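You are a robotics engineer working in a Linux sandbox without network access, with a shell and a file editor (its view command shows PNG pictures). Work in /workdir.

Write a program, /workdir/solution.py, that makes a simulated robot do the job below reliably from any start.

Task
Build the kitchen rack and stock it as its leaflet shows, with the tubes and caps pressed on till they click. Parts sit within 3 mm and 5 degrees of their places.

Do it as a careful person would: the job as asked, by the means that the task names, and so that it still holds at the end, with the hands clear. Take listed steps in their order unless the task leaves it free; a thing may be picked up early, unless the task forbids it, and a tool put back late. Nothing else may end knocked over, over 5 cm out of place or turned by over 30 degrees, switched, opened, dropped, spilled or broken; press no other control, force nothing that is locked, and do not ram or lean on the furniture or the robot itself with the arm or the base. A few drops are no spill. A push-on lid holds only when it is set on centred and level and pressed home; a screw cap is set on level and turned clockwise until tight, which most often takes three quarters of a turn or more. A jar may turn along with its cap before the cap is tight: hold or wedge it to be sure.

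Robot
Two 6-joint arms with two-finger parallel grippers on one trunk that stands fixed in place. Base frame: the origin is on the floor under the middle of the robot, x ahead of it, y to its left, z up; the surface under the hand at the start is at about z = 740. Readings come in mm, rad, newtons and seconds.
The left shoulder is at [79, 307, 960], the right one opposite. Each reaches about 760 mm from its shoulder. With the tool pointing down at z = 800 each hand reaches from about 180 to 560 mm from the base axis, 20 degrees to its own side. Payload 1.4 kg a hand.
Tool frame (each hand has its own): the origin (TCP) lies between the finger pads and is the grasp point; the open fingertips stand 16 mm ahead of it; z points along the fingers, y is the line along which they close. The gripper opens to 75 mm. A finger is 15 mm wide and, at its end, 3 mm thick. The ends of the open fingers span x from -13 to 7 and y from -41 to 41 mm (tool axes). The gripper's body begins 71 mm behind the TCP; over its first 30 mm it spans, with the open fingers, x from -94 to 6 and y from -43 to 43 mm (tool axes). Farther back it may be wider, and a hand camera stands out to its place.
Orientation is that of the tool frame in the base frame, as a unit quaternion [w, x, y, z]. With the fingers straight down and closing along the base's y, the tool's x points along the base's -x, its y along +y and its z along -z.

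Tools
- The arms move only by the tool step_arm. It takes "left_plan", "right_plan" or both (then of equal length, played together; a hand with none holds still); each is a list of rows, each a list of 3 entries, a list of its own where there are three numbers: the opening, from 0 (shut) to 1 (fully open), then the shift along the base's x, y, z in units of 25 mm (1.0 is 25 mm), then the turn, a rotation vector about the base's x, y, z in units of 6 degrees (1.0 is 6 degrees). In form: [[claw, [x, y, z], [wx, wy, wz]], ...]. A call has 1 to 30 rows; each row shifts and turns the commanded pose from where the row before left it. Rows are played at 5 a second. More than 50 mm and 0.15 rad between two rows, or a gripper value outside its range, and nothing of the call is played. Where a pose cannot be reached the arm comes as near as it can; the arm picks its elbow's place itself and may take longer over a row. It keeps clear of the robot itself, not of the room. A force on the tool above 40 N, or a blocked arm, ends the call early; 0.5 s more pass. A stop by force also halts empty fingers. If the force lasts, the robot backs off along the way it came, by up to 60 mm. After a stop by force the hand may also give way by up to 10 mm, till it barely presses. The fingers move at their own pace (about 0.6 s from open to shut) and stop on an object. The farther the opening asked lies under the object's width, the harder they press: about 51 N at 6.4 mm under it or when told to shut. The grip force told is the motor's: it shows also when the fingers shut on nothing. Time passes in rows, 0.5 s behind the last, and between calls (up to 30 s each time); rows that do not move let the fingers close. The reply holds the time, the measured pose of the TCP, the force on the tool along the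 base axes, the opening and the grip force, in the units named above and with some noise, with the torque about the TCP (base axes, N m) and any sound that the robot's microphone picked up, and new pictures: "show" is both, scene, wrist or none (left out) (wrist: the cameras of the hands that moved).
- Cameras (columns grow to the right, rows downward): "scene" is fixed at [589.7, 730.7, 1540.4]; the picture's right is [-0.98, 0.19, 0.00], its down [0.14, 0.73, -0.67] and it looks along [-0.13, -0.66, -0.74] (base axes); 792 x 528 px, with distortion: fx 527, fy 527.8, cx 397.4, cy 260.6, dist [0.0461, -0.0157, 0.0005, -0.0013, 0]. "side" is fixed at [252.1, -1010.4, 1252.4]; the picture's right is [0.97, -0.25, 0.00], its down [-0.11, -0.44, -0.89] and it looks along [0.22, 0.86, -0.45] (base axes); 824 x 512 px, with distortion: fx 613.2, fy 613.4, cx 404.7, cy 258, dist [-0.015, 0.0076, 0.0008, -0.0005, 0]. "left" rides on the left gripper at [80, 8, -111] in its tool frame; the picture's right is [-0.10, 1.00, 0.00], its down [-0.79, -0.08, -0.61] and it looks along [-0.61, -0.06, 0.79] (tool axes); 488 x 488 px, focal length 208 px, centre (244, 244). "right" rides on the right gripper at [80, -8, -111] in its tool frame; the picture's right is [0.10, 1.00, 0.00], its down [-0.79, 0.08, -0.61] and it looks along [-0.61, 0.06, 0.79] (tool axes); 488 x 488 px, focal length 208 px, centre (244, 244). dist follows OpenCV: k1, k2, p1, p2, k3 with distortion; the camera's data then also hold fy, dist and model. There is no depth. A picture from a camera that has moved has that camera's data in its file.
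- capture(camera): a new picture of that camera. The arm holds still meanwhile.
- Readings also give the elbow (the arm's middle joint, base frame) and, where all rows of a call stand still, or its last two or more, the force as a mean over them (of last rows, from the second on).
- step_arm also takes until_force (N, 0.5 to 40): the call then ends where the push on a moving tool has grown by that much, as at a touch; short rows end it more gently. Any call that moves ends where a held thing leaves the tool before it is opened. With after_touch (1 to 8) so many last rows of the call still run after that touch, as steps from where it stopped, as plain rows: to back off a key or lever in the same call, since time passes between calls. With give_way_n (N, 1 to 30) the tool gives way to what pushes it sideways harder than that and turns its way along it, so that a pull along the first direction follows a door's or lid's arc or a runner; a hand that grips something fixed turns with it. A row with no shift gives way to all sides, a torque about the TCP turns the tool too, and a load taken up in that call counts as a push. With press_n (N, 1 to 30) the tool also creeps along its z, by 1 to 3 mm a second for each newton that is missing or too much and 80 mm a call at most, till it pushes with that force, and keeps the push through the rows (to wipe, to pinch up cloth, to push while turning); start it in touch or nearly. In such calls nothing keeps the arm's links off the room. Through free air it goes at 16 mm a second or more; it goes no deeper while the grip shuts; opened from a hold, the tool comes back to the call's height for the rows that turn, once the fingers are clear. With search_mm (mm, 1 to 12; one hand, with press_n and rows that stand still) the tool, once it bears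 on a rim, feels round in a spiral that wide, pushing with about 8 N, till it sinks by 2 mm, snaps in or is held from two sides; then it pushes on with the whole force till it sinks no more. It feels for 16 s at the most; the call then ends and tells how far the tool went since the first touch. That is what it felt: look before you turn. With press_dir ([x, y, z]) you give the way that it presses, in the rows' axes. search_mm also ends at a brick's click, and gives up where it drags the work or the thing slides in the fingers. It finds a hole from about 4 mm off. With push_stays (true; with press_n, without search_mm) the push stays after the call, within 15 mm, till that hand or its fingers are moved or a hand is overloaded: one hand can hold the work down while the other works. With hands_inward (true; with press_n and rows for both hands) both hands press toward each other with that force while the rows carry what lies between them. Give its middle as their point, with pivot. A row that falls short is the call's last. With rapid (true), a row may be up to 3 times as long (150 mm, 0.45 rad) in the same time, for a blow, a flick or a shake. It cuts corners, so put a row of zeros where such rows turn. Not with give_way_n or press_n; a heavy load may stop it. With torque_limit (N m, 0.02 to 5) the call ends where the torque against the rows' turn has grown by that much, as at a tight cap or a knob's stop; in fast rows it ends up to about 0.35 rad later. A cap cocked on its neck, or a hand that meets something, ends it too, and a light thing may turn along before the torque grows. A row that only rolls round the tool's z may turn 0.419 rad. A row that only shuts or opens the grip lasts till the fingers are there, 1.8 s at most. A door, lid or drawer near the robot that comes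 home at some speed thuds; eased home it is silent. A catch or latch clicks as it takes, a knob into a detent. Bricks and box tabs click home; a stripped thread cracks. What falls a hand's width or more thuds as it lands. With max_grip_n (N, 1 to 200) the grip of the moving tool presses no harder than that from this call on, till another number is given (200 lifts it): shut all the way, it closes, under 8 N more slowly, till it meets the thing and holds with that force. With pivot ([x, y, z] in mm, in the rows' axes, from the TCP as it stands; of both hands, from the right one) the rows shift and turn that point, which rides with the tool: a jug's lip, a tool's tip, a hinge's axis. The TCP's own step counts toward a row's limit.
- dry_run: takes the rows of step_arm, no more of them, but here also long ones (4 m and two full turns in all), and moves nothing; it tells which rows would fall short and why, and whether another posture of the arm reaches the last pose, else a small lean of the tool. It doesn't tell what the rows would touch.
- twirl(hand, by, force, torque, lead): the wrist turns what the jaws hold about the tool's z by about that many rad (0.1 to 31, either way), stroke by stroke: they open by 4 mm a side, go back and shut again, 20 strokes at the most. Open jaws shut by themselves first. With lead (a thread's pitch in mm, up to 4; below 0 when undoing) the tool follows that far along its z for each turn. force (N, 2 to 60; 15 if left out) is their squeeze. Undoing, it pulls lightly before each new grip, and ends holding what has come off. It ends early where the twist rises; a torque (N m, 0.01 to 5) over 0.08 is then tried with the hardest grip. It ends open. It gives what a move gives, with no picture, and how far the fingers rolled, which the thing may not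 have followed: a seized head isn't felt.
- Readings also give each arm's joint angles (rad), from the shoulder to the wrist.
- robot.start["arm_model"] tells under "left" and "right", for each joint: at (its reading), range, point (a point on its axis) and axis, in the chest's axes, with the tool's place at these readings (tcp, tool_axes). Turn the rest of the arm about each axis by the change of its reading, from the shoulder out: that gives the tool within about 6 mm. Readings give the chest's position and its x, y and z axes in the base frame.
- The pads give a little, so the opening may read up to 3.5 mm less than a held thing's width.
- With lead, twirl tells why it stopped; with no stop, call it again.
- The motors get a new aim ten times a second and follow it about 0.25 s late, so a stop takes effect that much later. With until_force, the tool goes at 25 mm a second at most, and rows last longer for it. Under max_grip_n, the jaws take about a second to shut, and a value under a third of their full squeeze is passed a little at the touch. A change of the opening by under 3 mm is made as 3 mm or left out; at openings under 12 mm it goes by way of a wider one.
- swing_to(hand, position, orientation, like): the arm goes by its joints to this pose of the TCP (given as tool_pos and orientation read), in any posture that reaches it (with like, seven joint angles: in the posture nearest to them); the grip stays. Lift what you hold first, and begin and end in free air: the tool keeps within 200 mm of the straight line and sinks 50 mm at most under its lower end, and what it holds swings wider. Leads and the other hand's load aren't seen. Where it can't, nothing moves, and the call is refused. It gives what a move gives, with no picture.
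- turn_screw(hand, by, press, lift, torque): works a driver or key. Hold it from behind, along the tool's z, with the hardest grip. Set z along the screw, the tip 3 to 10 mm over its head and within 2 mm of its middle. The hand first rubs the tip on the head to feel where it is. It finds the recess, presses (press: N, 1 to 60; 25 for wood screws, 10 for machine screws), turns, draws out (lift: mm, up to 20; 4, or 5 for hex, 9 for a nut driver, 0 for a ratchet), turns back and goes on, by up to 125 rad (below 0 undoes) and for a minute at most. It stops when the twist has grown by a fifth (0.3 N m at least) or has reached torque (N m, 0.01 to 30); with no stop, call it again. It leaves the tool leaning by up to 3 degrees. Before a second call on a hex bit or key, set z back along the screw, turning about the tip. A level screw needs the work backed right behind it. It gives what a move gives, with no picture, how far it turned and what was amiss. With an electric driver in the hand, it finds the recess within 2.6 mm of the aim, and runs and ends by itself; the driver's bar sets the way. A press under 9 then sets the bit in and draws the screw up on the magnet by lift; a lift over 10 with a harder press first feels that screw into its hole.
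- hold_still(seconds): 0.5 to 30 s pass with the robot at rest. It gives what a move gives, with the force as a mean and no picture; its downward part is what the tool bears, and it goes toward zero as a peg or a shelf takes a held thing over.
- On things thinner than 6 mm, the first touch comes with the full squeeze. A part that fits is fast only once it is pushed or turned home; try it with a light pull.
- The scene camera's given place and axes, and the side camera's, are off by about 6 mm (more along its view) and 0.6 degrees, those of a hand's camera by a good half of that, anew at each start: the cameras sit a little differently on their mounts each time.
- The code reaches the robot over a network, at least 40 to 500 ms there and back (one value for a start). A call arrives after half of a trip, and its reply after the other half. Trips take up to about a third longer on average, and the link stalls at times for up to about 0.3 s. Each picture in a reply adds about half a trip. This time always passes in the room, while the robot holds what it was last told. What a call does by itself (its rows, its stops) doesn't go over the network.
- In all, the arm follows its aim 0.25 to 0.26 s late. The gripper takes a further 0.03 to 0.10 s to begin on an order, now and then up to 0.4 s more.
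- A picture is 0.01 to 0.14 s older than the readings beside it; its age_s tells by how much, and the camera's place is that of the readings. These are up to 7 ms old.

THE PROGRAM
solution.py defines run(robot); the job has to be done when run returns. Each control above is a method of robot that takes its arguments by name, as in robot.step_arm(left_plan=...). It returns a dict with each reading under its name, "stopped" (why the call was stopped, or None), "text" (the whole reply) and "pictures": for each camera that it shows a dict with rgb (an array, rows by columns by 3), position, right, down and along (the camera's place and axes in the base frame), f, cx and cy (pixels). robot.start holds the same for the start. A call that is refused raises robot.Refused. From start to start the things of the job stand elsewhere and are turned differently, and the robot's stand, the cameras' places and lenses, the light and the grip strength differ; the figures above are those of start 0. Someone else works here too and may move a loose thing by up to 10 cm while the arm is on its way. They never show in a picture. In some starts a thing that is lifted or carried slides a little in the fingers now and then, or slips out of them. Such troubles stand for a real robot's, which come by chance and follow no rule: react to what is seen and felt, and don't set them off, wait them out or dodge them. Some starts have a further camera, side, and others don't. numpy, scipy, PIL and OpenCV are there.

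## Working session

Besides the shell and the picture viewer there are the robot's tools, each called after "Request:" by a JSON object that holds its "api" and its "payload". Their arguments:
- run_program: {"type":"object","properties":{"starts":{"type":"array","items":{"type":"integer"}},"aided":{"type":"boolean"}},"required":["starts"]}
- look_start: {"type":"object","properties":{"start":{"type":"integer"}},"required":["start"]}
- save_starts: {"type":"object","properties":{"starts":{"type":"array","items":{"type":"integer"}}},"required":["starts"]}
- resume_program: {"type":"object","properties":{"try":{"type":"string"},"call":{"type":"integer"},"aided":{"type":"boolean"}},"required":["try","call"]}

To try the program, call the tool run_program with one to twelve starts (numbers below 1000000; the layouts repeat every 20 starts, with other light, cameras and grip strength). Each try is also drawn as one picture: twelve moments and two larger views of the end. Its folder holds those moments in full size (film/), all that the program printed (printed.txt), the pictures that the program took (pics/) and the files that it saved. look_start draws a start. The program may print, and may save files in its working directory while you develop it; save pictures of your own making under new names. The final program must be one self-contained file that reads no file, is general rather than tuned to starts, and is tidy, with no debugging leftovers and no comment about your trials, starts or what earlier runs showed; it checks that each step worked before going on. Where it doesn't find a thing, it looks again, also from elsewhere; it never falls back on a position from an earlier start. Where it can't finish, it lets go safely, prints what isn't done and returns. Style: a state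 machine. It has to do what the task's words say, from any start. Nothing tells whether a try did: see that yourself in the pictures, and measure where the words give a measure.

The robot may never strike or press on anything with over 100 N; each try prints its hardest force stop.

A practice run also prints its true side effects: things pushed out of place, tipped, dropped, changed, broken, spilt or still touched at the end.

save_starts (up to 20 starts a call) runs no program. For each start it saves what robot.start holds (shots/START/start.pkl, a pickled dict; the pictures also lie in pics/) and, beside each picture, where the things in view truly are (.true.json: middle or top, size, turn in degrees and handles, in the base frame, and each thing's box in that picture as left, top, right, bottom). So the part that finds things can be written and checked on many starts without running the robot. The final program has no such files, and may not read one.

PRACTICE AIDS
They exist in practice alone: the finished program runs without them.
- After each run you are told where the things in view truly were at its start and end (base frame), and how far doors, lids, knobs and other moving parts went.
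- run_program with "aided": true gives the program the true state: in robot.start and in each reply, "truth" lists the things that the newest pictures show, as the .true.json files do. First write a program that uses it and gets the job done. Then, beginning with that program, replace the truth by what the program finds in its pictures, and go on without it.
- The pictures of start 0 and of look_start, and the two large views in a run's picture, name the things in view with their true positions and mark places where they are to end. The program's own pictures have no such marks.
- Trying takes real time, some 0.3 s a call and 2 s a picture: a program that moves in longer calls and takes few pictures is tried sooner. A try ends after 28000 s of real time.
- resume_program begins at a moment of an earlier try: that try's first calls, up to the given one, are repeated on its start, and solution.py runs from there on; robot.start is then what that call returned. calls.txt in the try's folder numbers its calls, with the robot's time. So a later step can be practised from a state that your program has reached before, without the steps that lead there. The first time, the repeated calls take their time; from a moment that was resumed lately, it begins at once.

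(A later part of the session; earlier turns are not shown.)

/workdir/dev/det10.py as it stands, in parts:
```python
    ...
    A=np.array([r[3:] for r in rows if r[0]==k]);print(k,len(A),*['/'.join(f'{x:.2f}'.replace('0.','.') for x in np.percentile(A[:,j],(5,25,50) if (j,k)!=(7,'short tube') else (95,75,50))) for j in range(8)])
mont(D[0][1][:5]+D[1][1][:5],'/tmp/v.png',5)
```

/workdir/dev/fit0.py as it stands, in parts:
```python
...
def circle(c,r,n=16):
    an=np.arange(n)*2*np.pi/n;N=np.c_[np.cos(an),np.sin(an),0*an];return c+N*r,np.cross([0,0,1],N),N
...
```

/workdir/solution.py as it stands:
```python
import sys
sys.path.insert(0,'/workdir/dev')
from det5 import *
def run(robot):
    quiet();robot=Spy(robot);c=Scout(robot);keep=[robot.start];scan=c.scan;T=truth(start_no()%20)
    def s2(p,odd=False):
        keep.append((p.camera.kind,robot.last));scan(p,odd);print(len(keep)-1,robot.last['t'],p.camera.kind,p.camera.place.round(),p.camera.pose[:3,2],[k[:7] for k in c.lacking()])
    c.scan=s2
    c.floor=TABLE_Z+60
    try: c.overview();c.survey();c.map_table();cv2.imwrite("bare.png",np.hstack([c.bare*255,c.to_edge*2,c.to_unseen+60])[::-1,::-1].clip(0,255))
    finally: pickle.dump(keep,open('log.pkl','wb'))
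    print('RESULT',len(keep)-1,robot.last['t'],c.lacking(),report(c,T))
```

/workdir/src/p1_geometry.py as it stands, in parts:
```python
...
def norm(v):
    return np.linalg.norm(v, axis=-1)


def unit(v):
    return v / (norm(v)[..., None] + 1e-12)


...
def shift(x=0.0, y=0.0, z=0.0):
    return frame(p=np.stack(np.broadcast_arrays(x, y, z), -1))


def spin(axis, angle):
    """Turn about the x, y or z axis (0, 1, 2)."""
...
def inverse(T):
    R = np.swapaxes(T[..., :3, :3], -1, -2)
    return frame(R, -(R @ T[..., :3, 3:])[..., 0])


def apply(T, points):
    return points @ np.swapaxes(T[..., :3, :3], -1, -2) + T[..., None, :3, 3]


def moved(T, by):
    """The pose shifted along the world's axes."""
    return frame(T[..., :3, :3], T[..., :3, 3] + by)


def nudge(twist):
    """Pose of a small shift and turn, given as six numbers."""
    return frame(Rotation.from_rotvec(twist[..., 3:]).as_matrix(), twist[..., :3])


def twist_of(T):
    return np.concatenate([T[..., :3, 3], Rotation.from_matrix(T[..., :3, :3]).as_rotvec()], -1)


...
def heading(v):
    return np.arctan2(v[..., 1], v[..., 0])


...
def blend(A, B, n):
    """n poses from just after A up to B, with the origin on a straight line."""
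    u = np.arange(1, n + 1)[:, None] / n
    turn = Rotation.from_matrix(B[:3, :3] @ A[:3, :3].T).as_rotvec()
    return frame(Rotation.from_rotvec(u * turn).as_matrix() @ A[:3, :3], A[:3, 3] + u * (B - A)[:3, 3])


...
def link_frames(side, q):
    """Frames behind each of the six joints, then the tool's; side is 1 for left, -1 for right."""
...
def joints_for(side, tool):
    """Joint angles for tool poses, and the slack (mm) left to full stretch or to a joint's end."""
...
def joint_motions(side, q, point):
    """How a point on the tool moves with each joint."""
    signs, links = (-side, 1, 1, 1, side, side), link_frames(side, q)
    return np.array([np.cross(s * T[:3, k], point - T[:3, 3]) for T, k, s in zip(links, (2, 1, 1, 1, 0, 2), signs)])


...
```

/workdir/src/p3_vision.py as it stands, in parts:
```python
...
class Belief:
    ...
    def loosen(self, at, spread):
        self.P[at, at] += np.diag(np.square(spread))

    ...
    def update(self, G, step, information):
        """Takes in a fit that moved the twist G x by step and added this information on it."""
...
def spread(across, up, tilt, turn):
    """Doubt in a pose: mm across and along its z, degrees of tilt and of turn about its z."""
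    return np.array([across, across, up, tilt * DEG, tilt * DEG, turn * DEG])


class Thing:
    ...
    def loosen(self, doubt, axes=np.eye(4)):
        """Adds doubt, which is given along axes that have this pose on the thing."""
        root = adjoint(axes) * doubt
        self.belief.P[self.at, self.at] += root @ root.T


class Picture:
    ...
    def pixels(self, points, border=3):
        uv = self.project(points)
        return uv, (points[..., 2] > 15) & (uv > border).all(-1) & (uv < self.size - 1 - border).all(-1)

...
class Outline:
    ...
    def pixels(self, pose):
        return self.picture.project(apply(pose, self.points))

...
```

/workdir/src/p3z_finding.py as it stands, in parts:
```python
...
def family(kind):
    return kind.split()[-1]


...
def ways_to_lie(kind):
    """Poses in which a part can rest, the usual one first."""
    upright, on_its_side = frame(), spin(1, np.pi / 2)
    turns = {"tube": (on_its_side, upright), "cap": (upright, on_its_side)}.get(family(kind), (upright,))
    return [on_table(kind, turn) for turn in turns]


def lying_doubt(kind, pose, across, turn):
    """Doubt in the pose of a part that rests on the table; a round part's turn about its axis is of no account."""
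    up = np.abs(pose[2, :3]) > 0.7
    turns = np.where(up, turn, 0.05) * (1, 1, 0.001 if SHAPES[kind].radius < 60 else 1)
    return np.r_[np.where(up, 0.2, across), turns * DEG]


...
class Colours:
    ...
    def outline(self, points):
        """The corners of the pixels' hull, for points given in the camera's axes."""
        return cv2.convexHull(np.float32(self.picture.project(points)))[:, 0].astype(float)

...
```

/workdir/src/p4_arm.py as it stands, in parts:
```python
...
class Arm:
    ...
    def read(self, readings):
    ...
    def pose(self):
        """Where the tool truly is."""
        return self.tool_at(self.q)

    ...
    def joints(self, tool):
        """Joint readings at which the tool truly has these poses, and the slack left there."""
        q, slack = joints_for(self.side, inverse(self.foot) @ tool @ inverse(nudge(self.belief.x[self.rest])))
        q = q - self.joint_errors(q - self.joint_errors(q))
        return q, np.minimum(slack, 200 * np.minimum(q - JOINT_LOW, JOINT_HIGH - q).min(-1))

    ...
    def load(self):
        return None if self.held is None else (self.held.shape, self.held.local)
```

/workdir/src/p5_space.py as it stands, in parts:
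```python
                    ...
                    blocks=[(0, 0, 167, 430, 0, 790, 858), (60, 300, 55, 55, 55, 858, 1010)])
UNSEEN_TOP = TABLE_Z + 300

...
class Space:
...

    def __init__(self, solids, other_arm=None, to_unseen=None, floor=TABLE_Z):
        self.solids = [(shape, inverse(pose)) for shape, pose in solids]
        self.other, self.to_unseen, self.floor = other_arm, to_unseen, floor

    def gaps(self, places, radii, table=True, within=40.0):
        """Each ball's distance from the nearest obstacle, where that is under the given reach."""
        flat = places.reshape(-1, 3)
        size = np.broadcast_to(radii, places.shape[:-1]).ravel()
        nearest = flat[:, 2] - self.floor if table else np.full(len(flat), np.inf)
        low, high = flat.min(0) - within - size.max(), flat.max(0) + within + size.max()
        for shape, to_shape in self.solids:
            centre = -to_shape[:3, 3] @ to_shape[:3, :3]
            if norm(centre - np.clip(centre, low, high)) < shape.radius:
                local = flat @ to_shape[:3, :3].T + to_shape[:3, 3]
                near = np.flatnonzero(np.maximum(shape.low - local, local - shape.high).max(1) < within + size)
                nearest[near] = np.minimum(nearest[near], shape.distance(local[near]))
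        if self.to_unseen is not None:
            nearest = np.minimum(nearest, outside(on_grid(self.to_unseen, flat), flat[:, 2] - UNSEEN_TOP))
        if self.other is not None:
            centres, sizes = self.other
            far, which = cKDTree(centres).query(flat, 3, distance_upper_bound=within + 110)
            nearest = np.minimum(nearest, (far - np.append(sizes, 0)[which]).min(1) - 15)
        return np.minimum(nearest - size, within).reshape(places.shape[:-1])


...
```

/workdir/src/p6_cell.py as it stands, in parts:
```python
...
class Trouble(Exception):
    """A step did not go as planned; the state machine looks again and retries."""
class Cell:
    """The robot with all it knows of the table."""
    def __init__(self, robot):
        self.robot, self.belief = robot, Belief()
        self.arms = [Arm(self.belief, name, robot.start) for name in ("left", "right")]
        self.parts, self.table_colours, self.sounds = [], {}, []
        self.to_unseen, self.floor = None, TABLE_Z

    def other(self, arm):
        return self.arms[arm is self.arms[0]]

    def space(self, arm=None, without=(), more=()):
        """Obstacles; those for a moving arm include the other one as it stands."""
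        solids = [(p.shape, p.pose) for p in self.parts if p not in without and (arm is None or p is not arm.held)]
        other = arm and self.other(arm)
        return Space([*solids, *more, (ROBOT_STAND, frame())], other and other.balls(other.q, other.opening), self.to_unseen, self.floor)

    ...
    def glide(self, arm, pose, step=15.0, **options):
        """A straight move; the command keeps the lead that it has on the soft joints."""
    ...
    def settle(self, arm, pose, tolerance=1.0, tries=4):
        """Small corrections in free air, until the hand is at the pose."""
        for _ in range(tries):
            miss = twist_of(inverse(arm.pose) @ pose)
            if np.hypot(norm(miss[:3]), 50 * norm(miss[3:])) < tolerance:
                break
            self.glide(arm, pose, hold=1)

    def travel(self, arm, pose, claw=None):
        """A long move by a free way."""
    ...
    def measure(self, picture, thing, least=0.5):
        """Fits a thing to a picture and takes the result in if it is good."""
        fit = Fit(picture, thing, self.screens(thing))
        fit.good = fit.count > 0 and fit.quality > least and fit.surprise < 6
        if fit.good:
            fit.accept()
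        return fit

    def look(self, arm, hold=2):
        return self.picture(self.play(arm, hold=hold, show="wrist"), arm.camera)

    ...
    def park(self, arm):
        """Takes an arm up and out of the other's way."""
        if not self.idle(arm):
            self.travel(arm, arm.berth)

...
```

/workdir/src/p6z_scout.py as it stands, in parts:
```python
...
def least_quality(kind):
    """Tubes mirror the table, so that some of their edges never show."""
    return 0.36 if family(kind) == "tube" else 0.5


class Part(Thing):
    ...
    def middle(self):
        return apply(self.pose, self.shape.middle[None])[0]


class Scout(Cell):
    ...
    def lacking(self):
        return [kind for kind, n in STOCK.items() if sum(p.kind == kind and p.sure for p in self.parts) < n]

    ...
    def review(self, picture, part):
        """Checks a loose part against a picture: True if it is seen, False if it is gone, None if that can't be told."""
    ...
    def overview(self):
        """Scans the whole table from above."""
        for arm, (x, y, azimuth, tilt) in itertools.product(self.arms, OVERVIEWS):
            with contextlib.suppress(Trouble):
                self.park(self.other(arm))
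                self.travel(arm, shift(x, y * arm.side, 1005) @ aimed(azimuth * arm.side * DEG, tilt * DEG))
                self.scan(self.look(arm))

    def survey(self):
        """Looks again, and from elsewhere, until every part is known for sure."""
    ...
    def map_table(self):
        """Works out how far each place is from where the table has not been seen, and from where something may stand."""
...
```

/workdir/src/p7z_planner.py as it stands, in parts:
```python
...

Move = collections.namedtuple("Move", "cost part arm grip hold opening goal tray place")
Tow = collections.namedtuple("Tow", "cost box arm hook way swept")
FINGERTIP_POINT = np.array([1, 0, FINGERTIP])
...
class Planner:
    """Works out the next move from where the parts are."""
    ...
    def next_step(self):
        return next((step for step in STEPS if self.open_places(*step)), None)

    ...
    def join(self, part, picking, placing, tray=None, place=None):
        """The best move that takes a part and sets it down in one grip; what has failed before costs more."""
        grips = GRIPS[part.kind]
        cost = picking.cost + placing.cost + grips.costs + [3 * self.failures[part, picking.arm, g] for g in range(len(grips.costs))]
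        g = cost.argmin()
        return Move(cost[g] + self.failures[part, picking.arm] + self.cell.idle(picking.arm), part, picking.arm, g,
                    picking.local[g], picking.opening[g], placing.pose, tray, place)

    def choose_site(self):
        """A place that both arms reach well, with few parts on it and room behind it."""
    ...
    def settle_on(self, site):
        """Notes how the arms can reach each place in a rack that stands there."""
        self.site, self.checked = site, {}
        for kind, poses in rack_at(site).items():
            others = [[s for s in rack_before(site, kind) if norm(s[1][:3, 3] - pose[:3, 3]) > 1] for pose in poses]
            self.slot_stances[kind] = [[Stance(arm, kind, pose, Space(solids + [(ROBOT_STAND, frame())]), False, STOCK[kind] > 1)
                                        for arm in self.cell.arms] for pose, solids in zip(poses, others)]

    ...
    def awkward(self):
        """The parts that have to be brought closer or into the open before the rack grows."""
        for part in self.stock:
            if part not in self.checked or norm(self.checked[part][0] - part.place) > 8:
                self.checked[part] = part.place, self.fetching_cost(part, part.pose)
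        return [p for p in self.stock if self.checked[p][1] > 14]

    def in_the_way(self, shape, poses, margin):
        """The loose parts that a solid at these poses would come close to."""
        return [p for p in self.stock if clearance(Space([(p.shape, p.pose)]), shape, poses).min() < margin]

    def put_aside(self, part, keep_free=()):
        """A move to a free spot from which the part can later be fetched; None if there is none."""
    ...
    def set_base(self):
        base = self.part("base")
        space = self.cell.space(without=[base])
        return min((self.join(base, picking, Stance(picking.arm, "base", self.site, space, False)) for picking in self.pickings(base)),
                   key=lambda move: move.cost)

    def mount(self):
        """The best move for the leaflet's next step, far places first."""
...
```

```bash
cd /workdir; python3 - <<'E'
import re
def sub(f,a,b,n=1):
    s=open(f).read(); assert a in s,(f,a); open(f,'w').write(s.replace(a,b) if n==0 else s.replace(a,b,n))
sub('src/p5_space.py','UNSEEN_TOP = TABLE_Z + 300','TRAVEL_FLOOR, UNSEEN_TOP = TABLE_Z + 58, TABLE_Z + 300')
sub('src/p5_space.py','to_unseen=None, floor=TABLE_Z):','to_unseen=None):')
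sub('src/p5_space.py','self.other, self.to_unseen, self.floor = other_arm, to_unseen, floor','self.other, self.to_unseen = other_arm, to_unseen')
sub('src/p5_space.py','self.floor if table','TRAVEL_FLOOR if table')
sub('src/p6_cell.py','self.to_unseen, self.floor = None, TABLE_Z','self.to_unseen = None')
sub('src/p6_cell.py',', self.to_unseen, self.floor)',', self.to_unseen)')
sub('src/p7z_planner.py','"cost part arm grip hold opening goal tray place"','"cost part arm grip hold opening goal turn release tray place"')
sub('src/p7z_planner.py','picking.local[g], picking.opening[g], placing.pose, tray, place)','picking.local[g], picking.opening[g], placing.pose, placing.local[g] @ inverse(grips.poses[g]), placing.opening[g], tray, place)')
E
cat > src/p8_skills.py <<'E'
# ---------------------------------------------------------------- handling the parts

IN_HAND = np.array([1.2, 0.25, 1.2, 0.4 * DEG, 1.5 * DEG, 0.4 * DEG])
SLIDE = np.array([4.0, 0.2, 4.0, 0.5 * DEG, 5 * DEG, 0.5 * DEG])
BOX_GRIP, FULL_GRIP = 14, 200
PRESS_FORCES = (16, 21, 26, 30, 34)


def resting(kind, pose):
    """The nearest pose in which the part rests on the table in its usual way."""
    rest = ways_to_lie(kind)[0]
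    along = 2 if family(kind) == "tube" else 0
    return shift(*pose[:2, 3]) @ spin(2, heading(pose[:3, along]) - heading(rest[:3, along])) @ rest


class Handler(Scout):
    """Takes, carries, fits and tows parts, and checks each time that it worked."""

    def approach(self, arm, pose, **options):
        if self.glide(arm, pose, **options)["stopped"]:
            raise Trouble(f"the {arm.name} hand met something")

    def confirm(self, arm, part):
        """Looks whether a part and its neighbours still lie where they did, and measures them."""
        picture, kind, before = self.look(arm), part.kind, part.place
        near = [p for p in self.loose if p is not part and norm(p.place - part.place) < p.shape.radius + part.shape.radius + 90]
        seen = self.review(picture, part) if part.parent is None else self.measure(picture, part).good
        gone = [p for p in near if self.review(picture, p) is False and p not in self.parts]
        if seen is False or gone or part.kind != kind or norm(part.place - before) > 20:
            raise Trouble(f"things have moved around the {kind}")
        return seen

    def holds(self, arm):
        width = GRIPS[arm.held.kind].width
        return max(width - 4.5, 1.0) < arm.opening < width + 3.5

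    def take(self, move):
        """Grips a part and lifts it; returns the pose in which it lay in the shut fingers."""
        arm, part, grip = move.arm, move.part, GRIPS[move.part.kind].poses[move.grip]
        self.park(self.other(arm))
        self.travel(arm, moved(part.pose @ move.hold, Z * HOVER), move.opening)
        part.loosen(lying_doubt(part.kind, part.pose, 3, 3))
        seen = self.confirm(arm, part)
        self.approach(arm, moved(part.pose @ move.hold, Z * 22))
        if not (self.confirm(arm, part) or seen):
            part.sightings = 1
            raise Trouble(f"the {part.kind} can't be made out")
        tool = part.pose @ move.hold
        self.approach(arm, tool)
        self.settle(arm, tool)
        gentle = family(part.kind) == "box"
        self.play(arm, claw=0, hold=7 if gentle else 3, max_grip_n=BOX_GRIP if gentle else FULL_GRIP)
        off = twist_of(inverse(arm.pose) @ tool) * (1, 0, 1, 0, 1, 0)
        part.put(nudge(off) @ inverse(grip), np.zeros(6), arm)
        part.loosen(IN_HAND, grip)
        arm.held, origin = part, part.pose
        if not self.holds(arm):
            raise Trouble(f"the grip on the {part.kind} failed")
        self.approach(arm, moved(arm.pose, Z * HOVER), step=10)
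        self.watch(move, [])
        return origin

    def watch(self, move, marks):
        """Measures the held part, which may have slid, and the things that it is guided by."""
        arm, part = move.arm, move.part
        picture = self.look(arm)
        if not self.holds(arm):
            raise Trouble(f"the {part.kind} slipped out")
        if not self.measure(picture, part, least_quality(part.kind)).good:
            part.loosen(SLIDE, GRIPS[part.kind].poses[move.grip])
            self.measure(picture, part, least_quality(part.kind))
        return [self.measure(picture, mark, least_quality(mark.kind)).good for mark in marks]

    def marks(self, move):
        """The parts of the rack that show where a move is to end."""
        if move.tray is None:
            return []
        below = [] if move.tray.parent is None else [move.tray.parent]
        return [move.tray] + below + [p for p in self.parts if p.parent is move.tray and p is not move.part]

    def over(self, move, height):
        """The tool's pose with the held part this far above its goal."""
        goal = move.goal if move.tray is None else move.tray.pose @ shift(*move.place)
        return moved(goal @ move.turn @ inverse(move.part.local), Z * height)

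    def bring(self, move):
        """Carries the held part to just above its goal, and lines it up there by sight."""
        arm = move.arm
        self.travel(arm, self.over(move, HOVER))
        seen = self.watch(move, self.marks(move))
        if move.tray is not None:
            self.approach(arm, self.over(move, 25))
            seen += self.watch(move, self.marks(move))
            if not any(seen):
                raise Trouble("the rack is not where it stood")
            self.line_up(move)

    def line_up(self, move):
        height = 8 if family(move.part.kind) == "box" else 18
        for _ in range(3):
            self.approach(move.arm, self.over(move, height))
            self.settle(move.arm, self.over(move, height))
            self.watch(move, self.marks(move))
            if norm((self.over(move, height) @ move.part.local - move.part.pose)[:2, 3]) < 1.2:
                break

    def height(self, move):
        """How far the held part is above its goal."""
        return (move.part.pose - self.over(move, 0) @ move.part.local)[2, 3]

    def bearing_down(self, arm, command, point, force):
        """The command that makes the soft joints bear down with a force at a point of the tool."""
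        q = joints_for(arm.side, command)[0]
        motions = joint_motions(arm.side, q, apply(command, point[None])[0])
        return link_frames(arm.side, q - motions[:, 2] * force / JOINT_STIFFNESS)[-1]

    def press_on(self, move):
        """Slides a tube or cap over its peg and presses harder and harder till it clicks."""
        arm, part = move.arm, move.part
        self.approach(arm, self.over(move, 8), hold=1)
        self.sounds.clear()
        self.approach(arm, self.over(move, 1.5), hold=2)
        if self.height(move) > 7:
            return False
        light = arm.command
        for force in PRESS_FORCES:
            if "snap" in "".join(self.sounds):
                break
            self.play(arm, blend(arm.command, self.bearing_down(arm, light, part.local[:3, 3], force), 2), hold=2)
        self.play(arm, blend(arm.command, light, 3), hold=1)
        self.rack.loosen(spread(1.5, 0.1, 0.02, 0.7))
        return "snap" in "".join(self.sounds)

    def lower(self, move):
        """Lowers a tray or a box, or a small part that goes on the table, till it rests."""
        if move.tray is None:
            self.approach(move.arm, self.over(move, 12))
            self.settle(move.arm, self.over(move, 12), 2.0)
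        elif family(move.part.kind) == "shelf":
            self.approach(move.arm, self.over(move, 7), hold=1)
        self.approach(move.arm, self.over(move, -1), step=6, hold=2)
        return self.height(move) < 5

    def release(self, move):
        """Lets go of the part at its goal, draws back and looks whether it is there."""
        arm, part = move.arm, move.part
        self.play(arm, claw=move.release, hold=3, max_grip_n=FULL_GRIP)
        arm.held = None
        if move.tray is None:
            part.put(move.goal @ move.turn, lying_doubt(part.kind, move.goal @ move.turn, 4, 3))
        else:
            doubt = {"box": spread(2, 0.2, 0.05, 1.5), "shelf": spread(0.7, 2, 1, 0.4)}.get(family(part.kind), spread(0.3, 0.7, 0.4, 0.01))
            part.put(shift(*move.place) @ move.turn, doubt, move.tray)
        self.approach(arm, moved(arm.pose, Z * HOVER))
        picture = self.look(arm)
        if move.tray is None:
            self.review(picture, part)
        for thing in self.marks(move) + [part] * (move.tray is not None):
            self.measure(picture, thing, least_quality(thing.kind))

    @property
    def rack(self):
        return next(p for p in self.parts if p.kind == "base")

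    def drag(self, tow):
        """Hooks the shut fingers behind a box's far edge and draws it closer."""
        arm, box = tow.arm, tow.box
        self.park(self.other(arm))
        self.travel(arm, moved(box.pose @ tow.hook, Z * 30), 0)
        box.loosen(lying_doubt(box.kind, box.pose, 3, 3))
        self.confirm(arm, box)
        self.approach(arm, moved(box.pose @ tow.hook, Z * 10))
        self.confirm(arm, box)
        self.approach(arm, box.pose @ tow.hook, hold=1)
        start, count = arm.command, int(norm(tow.way) / 6) + 1
        way = tow.way + unit(tow.way) * 6
        rows = [self.bearing_down(arm, moved(start, way * k / count), FINGERTIP_POINT, 2) for k in range(count + 1)]
        self.play(arm, rows, hold=1)
        self.play(arm, [moved(start, way - unit(way) * 4 + Z * up) for up in (5, 20, 45)])
        box.put(tow.swept[-1], lying_doubt(box.kind, box.pose, 10, 6))
        self.review(self.look(arm), box)
E
cat > src/p9_job.py <<'E'
# ---------------------------------------------------------------- the state machine

MOST_TROUBLES = 25


class Job:
    """Each state is a method that does its work, checks it and returns the next state."""

    def __init__(self, robot):
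        self.cell = Handler(robot)
        self.plan = Planner(self.cell)
        self.move = self.origin = None
        self.troubles, self.base_set = 0, False

    def run(self):
        state = self.look_around
        while state is not None:
            state = self.step(state)

    def step(self, state):
        try:
            return state()
        except (Trouble, self.cell.robot.Refused) as trouble:
            print(f"{state.__name__}: {trouble}")
            self.troubles += 1
            return self.recover if self.troubles < MOST_TROUBLES else None if state == self.give_up else self.give_up

    def look_around(self):
        self.cell.overview()
        return self.find_parts

    def find_parts(self):
        self.cell.survey()
        self.cell.map_table()
        if self.cell.lacking():
            print("Not found:", ", ".join(self.cell.lacking()))
            return self.give_up
        return self.choose

    def choose(self):
        plan = self.plan
        if self.cell.lacking():
            return self.find_parts
        if plan.next_step() is None:
            return self.finish
        if plan.site is None:
            plan.choose_site()
        if not self.base_set:
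            blockers = plan.in_the_way(SHAPES["base"], plan.site[None], 18)
            self.move = plan.clear_away(blockers) if blockers else plan.set_base()
        else:
            self.move = plan.gather() or plan.mount()
        if self.move is None or np.isinf(self.move.cost):
            print("No way to go on")
            return self.give_up
        return self.tow if isinstance(self.move, Tow) else self.take

    def tow(self):
        self.cell.drag(self.move)
        return self.choose

    def take(self):
        self.origin = self.cell.take(self.move)
        return self.bring

    def bring(self):
        self.cell.bring(self.move)
        return self.fit

    def fit(self):
        cell, move = self.cell, self.move
        clicks = move.tray is not None and STOCK[move.part.kind] > 1
        for _ in range(3):
            if cell.press_on(move) if clicks else cell.lower(move):
                return self.release
            cell.line_up(move)
        raise Trouble(f"the {move.part.kind} does not go home")

    def release(self):
        self.cell.release(self.move)
        if self.move.part.kind == "base":
            self.base_set = True
            self.plan.settle_on(self.move.part.pose)
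        return self.choose

    def recover(self):
        raise SystemExit

    def finish(self):
        for arm in self.cell.arms:
            self.cell.park(arm)
        print("The rack is built and stocked.")

    def give_up(self):
        print("Not done")


def run(robot):
    Job(robot).run()
E
cat >> src/p7z_planner.py <<'E'

    def clear_away(self, parts, keep_free=()):
        """The best move that puts one of these parts aside; None if there is none."""
        return next(filter(None, (self.put_aside(part, keep_free) for part in sorted(parts, key=lambda p: p.shape.radius))), None)

    def gather(self):
        """A move that brings an awkward part closer, or makes room for that; None if there is no need or no way."""
        for part in sorted(self.awkward(), key=lambda p: p.shape.radius):
            move = self.put_aside(part)
            if move is None and family(part.kind) == "box" and (move := self.tow(part)):
                blockers = set(self.in_the_way(part.shape, move.swept, 14)) - {part}
                if blockers:
                    move = self.clear_away(blockers, [(part.shape, pose) for pose in move.swept[::3]])
            if move is not None:
                return move
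        return None
E
cat > dev/trace.py <<'E'


# ================= DEV TRACE
import sys,os,pickle,time,traceback,io
np.set_printoptions(precision=1,suppress=True,linewidth=220)
_NAME={'base':'rack base','beige shelf':'rack shelf','orange shelf':'rack shelf','cap':'corner cap','blue box':'food bag box','pink box':'glove box','yellow box':'baking paper box'}
class _Spy:
    def __init__(s,r): s.r=r;s.start=s.last=r.start;s.Refused=r.Refused;s.n=0;s.npic=0
    def __getattr__(s,k):
        f=getattr(s.r,k)
        def g(**kw):
            s.n+=1;r=f(**kw);s.last=r
            if r.get('stopped') or r.get('heard'): print(f'   !! #{s.n} t{r["t"]}',r.get('stopped') or '',r.get('heard') or '')
            return r
        return g
def _truth(c,t):
    mid=apply(t.pose,t.shape.middle[None])[0]
    T=[x for x in c.robot.last.get('truth',[]) if x['name']==_NAME.get(t.kind,t.kind)]
    x=min(T,key=lambda x:norm(np.array(x['centre'])-mid),default=None)
    if x is None or norm(x['centre']-mid)>120: return ''
    return f"T{(x['centre']-mid).round().astype(int)}"+(f"y{(x['yaw']-heading(t.pose[:3,0])/DEG+90)%180-90:.0f}" if t.shape.radius>60 else '')+f"t{x['tilt']}/{np.degrees(np.arccos(np.clip(t.pose[2,2],-1,1))):.0f}"
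_S=dict(fits=[],pic=None,c=None)
def _flush():
    pic,F,c=_S['pic'],_S['fits'],_S['c']
    if pic is None: return
    rgb=pic.rgb;im=cv2.resize(np.clip((rgb[...,::-1]/max(np.percentile(rgb,99),1))**.8*240,0,255).astype('uint8'),None,fx=2,fy=2,interpolation=cv2.INTER_CUBIC)
    for f in F:
        if not len(f.outline.points): continue
        uv=f.outline.pixels(f.pose);met=getattr(f,'met',np.zeros(len(uv)))
        if len(met)!=len(uv): met=np.zeros(len(uv))
        for u,b,m in zip(uv,f.outline.border,met): cv2.circle(im,tuple(np.int32(np.clip((u+.5)*2-.5,-99,2000)*16)),15,((0,255,0) if b else (255,255,0)) if m>.4 else (0,0,255),-1,cv2.LINE_AA,4)
    cv2.imwrite(f'v{pic.n:04d}.jpg',im,[cv2.IMWRITE_JPEG_QUALITY,85])
    txt=[f"{f.kind[:8]}{'' if f.acc else ' NO'} q{f.quality:.2f} s{f.surprise:.1f} {f.step[:3]}{np.degrees(f.step[3:])} {f.tr}" for f in F if f.count and f.kind!='probe']
    if _S.get('state') in('look_around','find_parts'): txt=[t.split(' [')[0] for t in txt if ' NO' in t]
    print(f'  look #{pic.n} {pic.camera.kind[0]}',' | '.join(txt));_S['pic']=None;_S['fits']=[]
def _patch():
    fi,fa,pi,pl=Fit.__init__,Fit.accept,Cell.picture,Cell.play
    def init(s,picture,thing,*a,**k):
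        fi(s,picture,thing,*a,**k);s.acc=False;s.kind=thing.kind;s.tr=_truth(_S['c'],thing) if _S['c'] and thing.kind in SHAPES else ''
        if picture is _S['pic'] and thing.kind!='probe': _S['fits'].append(s)
    def acc(s):
        fa(s);s.acc=True;s.tr=_truth(_S['c'],s.thing) if _S['c'] and s.thing.kind in SHAPES else ''
    def pic(s,reply,camera):
        _flush();p=pi(s,reply,camera);p.n=s.robot.n;_S.update(pic=p,c=s);return p
    def play(s,arm,commands=(),**k):
        _flush();r=pl(s,arm,commands,**k)
        if _S.get('state') in('fit','release','tow') or 'claw' in k:
            m=_S['job'].move;miss=''
            if arm.held is not None and hasattr(m,'turn'):
                G=s.over(m,0)@m.part.local;miss=f'miss {(m.part.pose-G)[:3,3]} {np.degrees(twist_of(m.part.pose@inverse(G))[3:])}'
            print(f"    #{s.robot.n} t{r['t']} {miss} lead {(arm.command-arm.reading)[:3,3]} F{arm.force} w{arm.opening} g{r[arm.name+'_grasp_force']}")
        return r
    Fit.__init__,Fit.accept,Cell.picture,Cell.play=init,acc,pic,play
    st=Job.step
    def step(s,state):
        _flush();_S.update(state=state.__name__,job=s,c=s.cell);R=s.cell.robot
        if state.__name__ in('choose','take','bring','fit','tow','find_parts','recover','finish','release','check'): _save(s,state.__name__,f'ck{R.n:04d}_{state.__name__}.pkl')
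        m=s.move;d=''
        if state.__name__=='take':
            P=m.part.pose@m.hold;Q=m.goal@m.turn@GRIPS[m.part.kind].poses[m.grip]
            d=f"{m.part.kind} {m.arm.name} cost {m.cost:.1f} from {m.part.place} to {m.goal[:3,3]} {m.tray.kind if m.tray else 'table'} grip {m.grip} at {GRIPS[m.part.kind].points[m.grip]} open {m.opening}/{m.release} z {P[:3,2].round(2).tolist()} -> z {Q[:3,2].round(2).tolist()} x {Q[:3,0].round(2).tolist()} slack {m.arm.joints(P)[1]:.0f} {m.arm.joints(Q)[1]:.0f}"
        if state.__name__=='tow': d=f"{m.box.kind} {m.arm.name} {m.box.place} way {m.way} z {(m.box.pose@m.hook)[:3,2].round(2).tolist()}"
        print(f"== #{R.n} t{R.last['t']} {state.__name__} {d}")
        r=st(s,state);_flush();return r
    Job.step=step
class _P(pickle.Pickler):
    def persistent_id(s,o):
        if isinstance(o,_Spy): return 'robot'
        if isinstance(o,Shape):
            for k,v in SHAPES.items():
                if v is o: return 'S'+k
        if isinstance(o,type) and globals().get(o.__name__) is o and o.__module__==Job.__module__: return 'C'+o.__name__
def _save(job,state,f):
    with open(f,'wb') as o: _P(o).dump((job,state,job.cell.robot.n))
def _load(f,robot):
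    class U(pickle.Unpickler):
        def persistent_load(s,p): return robot if p=='robot' else SHAPES[p[1:]] if p[0]=='S' else globals()[p[1:]]
    return U(open(f,'rb')).load()
def run(robot):
    out=sys.stdout;sys.stdout=open('log.txt','w',buffering=1);R=_Spy(robot);_patch();t0=time.process_time()
    try:
        if robot.start['t']>1:
            job,state,R.n=_load(open('/workdir/dev/resume.txt').read().strip(),R)
            for a in job.cell.arms: a.read(robot.start)
            state=getattr(job,state)
            while state is not None: state=job.step(state)
        else: Job(R).run()
    except BaseException: traceback.print_exc(file=sys.stdout)
    _flush();print('END t',R.last['t'],'calls',R.n,'cpu',round(time.process_time()-t0))
    L=open('log.txt').read().split('\n');print('\n'.join([l[:150] for l in L if l and l[0] not in ' ='][-8:]),file=out)
E
cat > build.sh <<'E'
#!/bin/bash
cd /workdir; python3 - "$@" <<'P'
import glob,sys
s='\n\n\n'.join(open(f).read().strip('\n') for f in sorted(glob.glob('src/p*.py')))+'\n'
if 'dev' in sys.argv: s+=open('dev/trace.py').read()
compile(s,'s','exec');open('solution.py','w').write(s);print(len(s.split('\n')),'lines')
P
E
chmod +x build.sh; ./build.sh dev; head -5 runs/020_start8/calls.txt; df -h /workdir | tail -1; du -sh runs
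```

```text
2030 lines
1 3.3 s step_arm
2 5.9 s step_arm
3 6.9 s step_arm
4 11.0 s step_arm
5 12.0 s step_arm
/dev/vda        252G  2.7G   79G   4% /
995M	runs
```

Request:
{"api": "run_program", "payload": {"starts": [0,1], "aided": true}}

```text
start 0: the program ran to its end; ended at 112 s after 46 calls; force stops 0; side effects: none; picture: runs/021_start0/film.png
truly, at the start (base frame, mm): rack base middle [535.0, -65.0, 757.0], turned -98.0 degrees; rack shelf middle [652.0, 285.0, 762.0], turned -95.0 degrees; rack shelf middle [721.0, -418.0, 762.0], turned -113.0 degrees; food bag box middle [495.0, 255.0, 765.0], turned -75.0 degrees; glove box middle [453.0, -313.0, 758.0], turned -97.0 degrees; baking paper box middle [689.0, -55.0, 760.0], turned -92.0 degrees; long tube middle [674.0, 107.0, 751.0], turned 58.0 degrees; short tube middle [282.0, -424.0, 751.0], turned -72.0 degrees; corner cap middle [301.0, -134.0, 750.0], turned 18.0 degrees; long tube middle [335.0, 169.0, 751.0], turned -106.0 degrees; short tube middle [545.0, -366.0, 751.0], turned -137.0 degrees; corner cap middle [499.0, 111.0, 750.0], turned 19.0 degrees; long tube middle [362.0, 61.0, 751.0], turned -7.0 degrees; short tube middle [358.0, -499.0, 751.0], turned -4.0 degrees; corner cap middle [407.0, -58.0, 750.0], turned -57.0 degrees; long tube middle [306.0, 377.0, 751.0], turned 164.0 degrees
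truly, at the end (base frame, mm): rack base middle [535.0, -65.0, 757.0], turned -98.0 degrees; rack shelf middle [652.0, 285.0, 762.0], turned -95.0 degrees; rack shelf middle [721.0, -418.0, 762.0], turned -113.0 degrees; food bag box middle [495.0, 255.0, 765.0], turned -75.0 degrees; glove box middle [453.0, -313.0, 758.0], turned -97.0 degrees; baking paper box middle [689.0, -55.0, 760.0], turned -92.0 degrees; long tube middle [674.0, 107.0, 751.0], turned 58.0 degrees; short tube middle [282.0, -424.0, 751.0], turned -72.0 degrees; corner cap middle [301.0, -134.0, 750.0], turned 18.0 degrees; long tube middle [335.0, 169.0, 751.0], turned -106.0 degrees; short tube middle [545.0, -366.0, 751.0], turned -137.0 degrees; corner cap middle [499.0, 111.0, 750.0], turned 19.0 degrees; long tube middle [265.0, -585.0, 751.0], turned -146.0 degrees; short tube middle [358.0, -499.0, 751.0], turned -4.0 degrees; corner cap middle [407.0, -58.0, 750.0], turned -57.0 degrees; long tube middle [306.0, 377.0, 751.0], turned 164.0 degrees
take: things have moved around the base
Traceback (most recent call last):
SystemExit
END t 111.4 calls 46 cpu 17

start 1: the program ran to its end; ended at 220 s after 110 calls; force stops 0; side effects: none; picture: runs/021_start1/film.png
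truly, at the start (base frame, mm): rack base middle [551.0, 110.0, 757.0], turned -90.0 degrees; rack shelf middle [657.0, 457.0, 762.0], turned -88.0 degrees; rack shelf middle [675.0, -260.0, 762.0], turned 120.0 degrees; food bag box middle [485.0, 389.0, 765.0], turned -86.0 degrees; glove box middle [477.0, -179.0, 758.0], turned 110.0 degrees; baking paper box middle [696.0, 157.0, 760.0], turned -88.0 degrees; long tube middle [536.0, 551.0, 751.0], turned -161.0 degrees; short tube middle [488.0, 260.0, 751.0], turned 12.0 degrees; corner cap middle [395.0, 420.0, 750.0], turned -44.0 degrees; long tube middle [341.0, 151.0, 751.0], turned 105.0 degrees; short tube middle [318.0, -1.0, 751.0], turned -122.0 degrees; corner cap middle [399.0, 294.0, 750.0], turned -87.0 degrees; long tube middle [295.0, 276.0, 751.0], turned -98.0 degrees; short tube middle [348.0, -152.0, 751.0], turned -55.0 degrees; corner cap middle [385.0, -39.0, 750.0], turned 73.0 degrees; long tube middle [372.0, 534.0, 751.0], turned 33.0 degrees
truly, at the end (base frame, mm): rack base middle [551.0, 110.0, 757.0], turned -90.0 degrees; rack shelf middle [657.0, 457.0, 762.0], turned -88.0 degrees; rack shelf middle [675.0, -260.0, 762.0], turned 120.0 degrees; food bag box middle [485.0, 389.0, 765.0], turned -86.0 degrees; glove box middle [477.0, -179.0, 758.0], turned 110.0 degrees; baking paper box middle [696.0, 157.0, 760.0], turned -88.0 degrees; long tube middle [536.0, 551.0, 751.0], turned -161.0 degrees; short tube middle [488.0, 260.0, 751.0], turned 12.0 degrees; corner cap middle [395.0, 420.0, 750.0], turned -44.0 degrees; long tube middle [341.0, 151.0, 751.0], turned 105.0 degrees; short tube middle [318.0, -1.0, 751.0], turned -122.0 degrees; corner cap middle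 [399.0, 294.0, 750.0], turned -87.0 degrees; long tube middle [295.0, 276.0, 751.0], turned -98.0 degrees; short tube middle [348.0, -152.0, 751.0], turned -55.0 degrees; corner cap middle [385.0, -39.0, 750.0], turned 73.0 degrees; long tube middle [372.0, 534.0, 751.0], turned 33.0 degrees
Not found: short tube
Not done
END t 219.8 calls 110 cpu 51
```

```bash
cd /workdir; cut -c1-330 runs/021_start0/log.txt; grep -v "^  look #[0-9]* . *$" runs/021_start1/log.txt | cut -c1-200 | head -50
```

```text
  look #0 l fingers q0.89 s1.9 [-5.4 -1.1  1. ][-0.1 -0.2 -0. ] 
  look #0 r fingers q0.76 s2.0 [ 3.1 -1.6  0. ][ 0.4 -0.4 -0.1] 
== #0 t0.0 look_around 
  look #3 l 
  look #5 l 
  look #7 l 
  look #9 l long tub NO q0.32 s2.0
  look #12 r 
  look #14 r 
  look #16 r short tu NO q0.36 s5.0 | cap NO q0.76 s1.0 | pink box NO q0.87 s0.9
  look #18 r long tub NO q0.36 s1.5
== #18 t43.5 find_parts 
  look #21 l pink box NO q0.87 s0.8
  look #24 r 
  look #26 r base NO q0.78 s2.0 | yellow b NO q0.82 s2.5
== #26 t65.7 choose 
== #26 t65.7 take long tube right cost 3.4 from [355.5  56.6 750.9] to [ 248.  -592.   750.9] table grip 12 at [0. 0. 0.] open 40.0/40.0 z [0.04, 0.26, -0.97] -> z [0.14, -0.22, -0.97] x [-0.52, 0.81, -0.26] slack 83 193
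  look #28 r long tub q0.51 s4.0 [ 7.3 -1.3  3.5][-3.1  1.1  0. ] T[5 1 0]t90/90 | blue box q0.85 s2.3 [-0.9 -1.4  3.3][-0.5 -0.1 -0.7] T[1 5 0]y1t0/0 | cap q0.82 s1.1 [ 0.2  0.2 -0.8][0.1 0.1 0. ] T[5 7 0]t0/0 | base NO q0.72 s3.0 [-2.7  0.7  2. ][-0.2 -0.  -0.3] T[ 8  9 -2]y1t0/0 | long tub q0.61 s3.1 [-2.5  1.8  1.6][-0.1 -0.
  look #30 r long tub q0.39 s2.7 [-0.5  1.6 -0.7][-0.2 -0.3  0.1] T[4 0 0]t90/90 | blue box q0.85 s2.0 [ 0.1 -0.9  1.7][-0.3 -0.1 -0.1] T[2 2 0]y1t0/0 | cap q0.80 s2.5 [ 0.9  1.7 -0.1][-0.1 -0.1  0.1] T[ 6  3 -1]t0/0 | base NO q0.67 s2.2 [-0.  -1.4  1.1][-0.1  0.2  0.3] T[ 8  5 -2]y1t0/0 | long tub q0.46 s2.5 [-1.4  0.2 -0.4][-0
    #33 t82.2  lead [-16.  -12.2   4.2] F[-4.2 -4.9  2.7] w21.1 g50.3
  look #35 r long tub q0.60 s3.7 [ 0.7 -0.7 -3. ][ 1.   0.3 -0.2] T[7 0 1]t90/91
== #35 t85.3 bring 
  look #38 r long tub q0.55 s3.8 [-1.2  0.3 -0.5][-0.4  0.5  0.1] T[18  7 -1]t89/90
== #38 t95.1 fit 
    #39 t96.9 miss [-1.9  0.9 12.3] [-0.1  0.6 -0.1] lead [-14.1 -15.5   4.7] F[-1.2  1.3  2.4] w21.1 g51.2
    #40 t98.0 miss [-1.4 -1.3 12. ] [-0.4  0.3 -0.2] lead [-13.1 -14.3   4.7] F[-0.2  1.6  2.3] w20.8 g50.9
    #41 t99.9 miss [-0.3  1.3  0.4] [ 0.3 -0.1 -0. ] lead [-12.7 -15.7   3.3] F[-0.9  1.5  7.7] w20.8 g50.9
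== #41 t99.9 release 
    #42 t101.4 miss [4.3 3.2 0.3] [ 1.  -1.2 -0.1] lead [-17.  -18.2   3.1] F[-1.2  4.9 10.8] w39.6 g0.0
    #43 t103.1  lead [-16.2 -14.1   9.6] F[ 0.3  0.9 -3.4] w39.9 g0.0
    #44 t104.2  lead [-16.  -14.4   9.5] F[ 0.3 -0.3 -3. ] w39.9 g0.1
  look #44 r long tub q0.52 s5.9 [10.  1. 12.][-0.9  0.8  0.5] T[15 12  0]t90/90
== #44 t104.2 choose 
== #44 t104.2 take base right cost 0.0 from [525.  -67.6 743. ] to [340.  40. 743.] table grip 20 at [ 0.  73.8 13. ] open 20.0/20.0 z [0.04, 0.25, -0.97] -> z [0.25, 0.04, -0.97] x [-0.95, -0.17, -0.26] slack 80 57
take: things have moved around the base
  look #46 r base q0.86 s1.4 [ 0.5 -0.1  0.8][0.2 0.4 0.4] T[ 9  2 -2]y1t0/0 | blue box q0.57 s1.6 [ 0.2 -2.6  1.4][-0.  -0.2 -0.4] T[ 4 -1  0]y1t0/0 | cap NO q0.67 s2.3 [-1.7 -0.6  0.1][-0.   0.1  0. ] T[7 1 0]t0/0 | long tub q0.54 s3.6 [-1.3  0.8  3.3][-0.2  0.  -0.2] T[6 3 0]t90/90 | yellow b q0.73 s1.3 [ 0.7 -1.1 -0.7][0.1 0
== #46 t111.4 recover 
Traceback (most recent call last):
  File "solution.py", line 2026, in run
    else: Job(R).run()
          ~~~~~~~~~~^^
  File "solution.py", line 1858, in run
    state = self.step(state)
  File "solution.py", line 2003, in step
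    r=st(s,state);_flush();return r
  File "solution.py", line 1862, in step
    return state()
  File "solution.py", line 1927, in recover
    raise SystemExit
SystemExit
END t 111.4 calls 46 cpu 17
  look #0 l fingers q0.86 s2.1 [ 0.5  5.2 -2.2][-0.1 -0.1 -0.3] 
  look #0 r fingers q0.74 s0.6 [ 0.4 -1.1 -0.4][ 0.1 -0.1  0.1] 
== #0 t0.0 look_around 
== #21 t36.1 find_parts 
  look #33 l long tub NO q0.59 s1.0 | long tub NO q0.32 s1.9
  look #36 l yellow b NO q0.79 s0.8
  look #42 l beige sh NO q0.91 s1.1
  look #45 r long tub NO q0.50 s3.5 | long tub NO q0.18 s0.9
  look #47 r long tub NO q0.19 s1.6
  look #50 r long tub NO q0.24 s2.4
  look #71 r short tu NO q0.35 s3.1
  look #81 l long tub NO q0.63 s3.3
  look #104 l base NO q0.91 s1.4
Not found: short tube
  look #110 l orange s NO q0.68 s1.4
== #110 t219.8 give_up 
Not done
END t 219.8 calls 110 cpu 51
```

View /workdir/runs/021_start1/pics/000_scene.png

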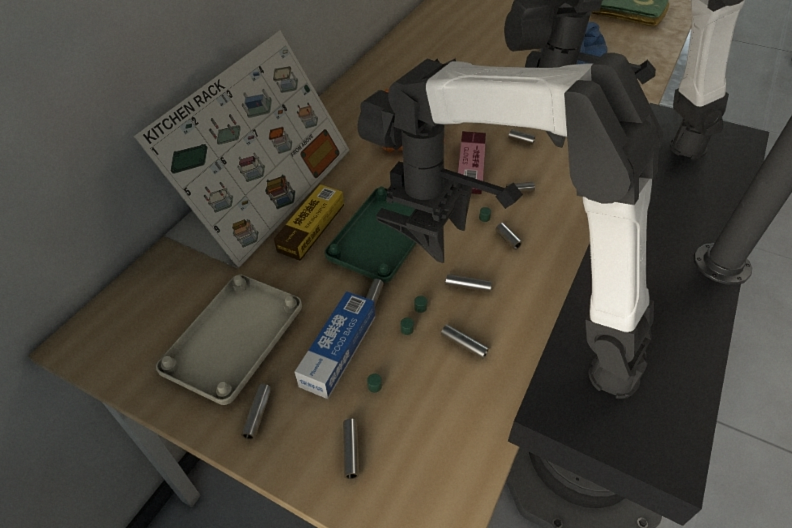

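```bash
cd /workdir; cat dev/mont.py; cat > dev/vv.py <<'E'
import sys,cv2,glob,numpy as np
# usage: vv.py run_start n1 n2 ... [-s size] [-c x0,y0,x1,y1] [-w cols]
a=sys.argv[1:];o={}
for k in('-s','-c','-w'):
    if k in a: i=a.index(k);o[k]=a[i+1];del a[i:i+2]
ims=[];d=None
for x in a:
    if '_' in x: d=f'/workdir/runs/{x.replace("_","_start")}';continue
    im=cv2.imread(f'{d}/v{int(x):04d}.jpg')
    if im is None: print('no',x);continue
    if '-c' in o: x0,y0,x1,y1=map(int,o['-c'].split(','));im=im[y0:y1,x0:x1]
    s=int(o.get('-s',488));im=cv2.resize(im,(s,s*im.shape[0]//im.shape[1]),interpolation=cv2.INTER_AREA);cv2.putText(im,x,(4,16),0,.55,(255,0,255),2);ims.append(im)
w=int(o.get('-w',min(len(ims),3)))
while len(ims)%w: ims.append(ims[0]*0)
cv2.imwrite('/tmp/v.png',np.vstack([np.hstack(ims[i:i+w]) for i in range(0,len(ims),w)]))
E
ls runs/021_start1/v*.jpg | head -30 | xargs -n1 basename | tr '\n' ' '; python3 dev/vv.py 021_0 26 46 021_1 7 9 33 36
```

```text
import sys,cv2,numpy as np
def mont(ims,out,cols=3,scale=1.0,gain=None,labels=None):
    I=[]
    for k,im in enumerate(ims):
        lab=labels[k] if labels else None
        if isinstance(im,str): lab=lab or im.split('/')[-1][:-4];im=cv2.imread(im)
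        if gain=='auto': im=np.clip(im*(235/max(np.percentile(im,99),1)),0,255).astype('uint8')
        if scale!=1: im=cv2.resize(im,None,fx=scale,fy=scale,interpolation=cv2.INTER_CUBIC if scale>1 else cv2.INTER_AREA)
        im=np.ascontiguousarray(im)
        if lab: cv2.putText(im,str(lab),(3,14),0,.5,(0,255,255),1)
        I.append(im)
    H=max(i.shape[0] for i in I);W=max(i.shape[1] for i in I);rows=-(-len(I)//cols)
    M=np.zeros((H*rows,W*min(cols,len(I)),3),'uint8')
    for k,i in enumerate(I): M[k//cols*H:k//cols*H+i.shape[0],k%cols*W:k%cols*W+i.shape[1]]=i
    cv2.imwrite(out,M)
if __name__=='__main__':
    mont(sys.argv[4:],sys.argv[1],int(sys.argv[2]),float(sys.argv[3]),'auto')
v0000.jpg v0003.jpg v0006.jpg v0009.jpg v0012.jpg v0015.jpg v0017.jpg v0019.jpg v0021.jpg v0024.jpg v0027.jpg v0030.jpg v0033.jpg v0036.jpg v0039.jpg v0042.jpg v0045.jpg v0047.jpg v0050.jpg v0053.jpg v0056.jpg v0059.jpg v0062.jpg v0065.jpg v0068.jpg v0071.jpg v0074.jpg v0078.jpg v0081.jpg v0084.jpg no 7[ WARN:0@0.033] global loadsave.cpp:275 findDecoder imread_('/workdir/runs/021_start1/v0007.jpg'): can't open/read file: check file path/integrity
```

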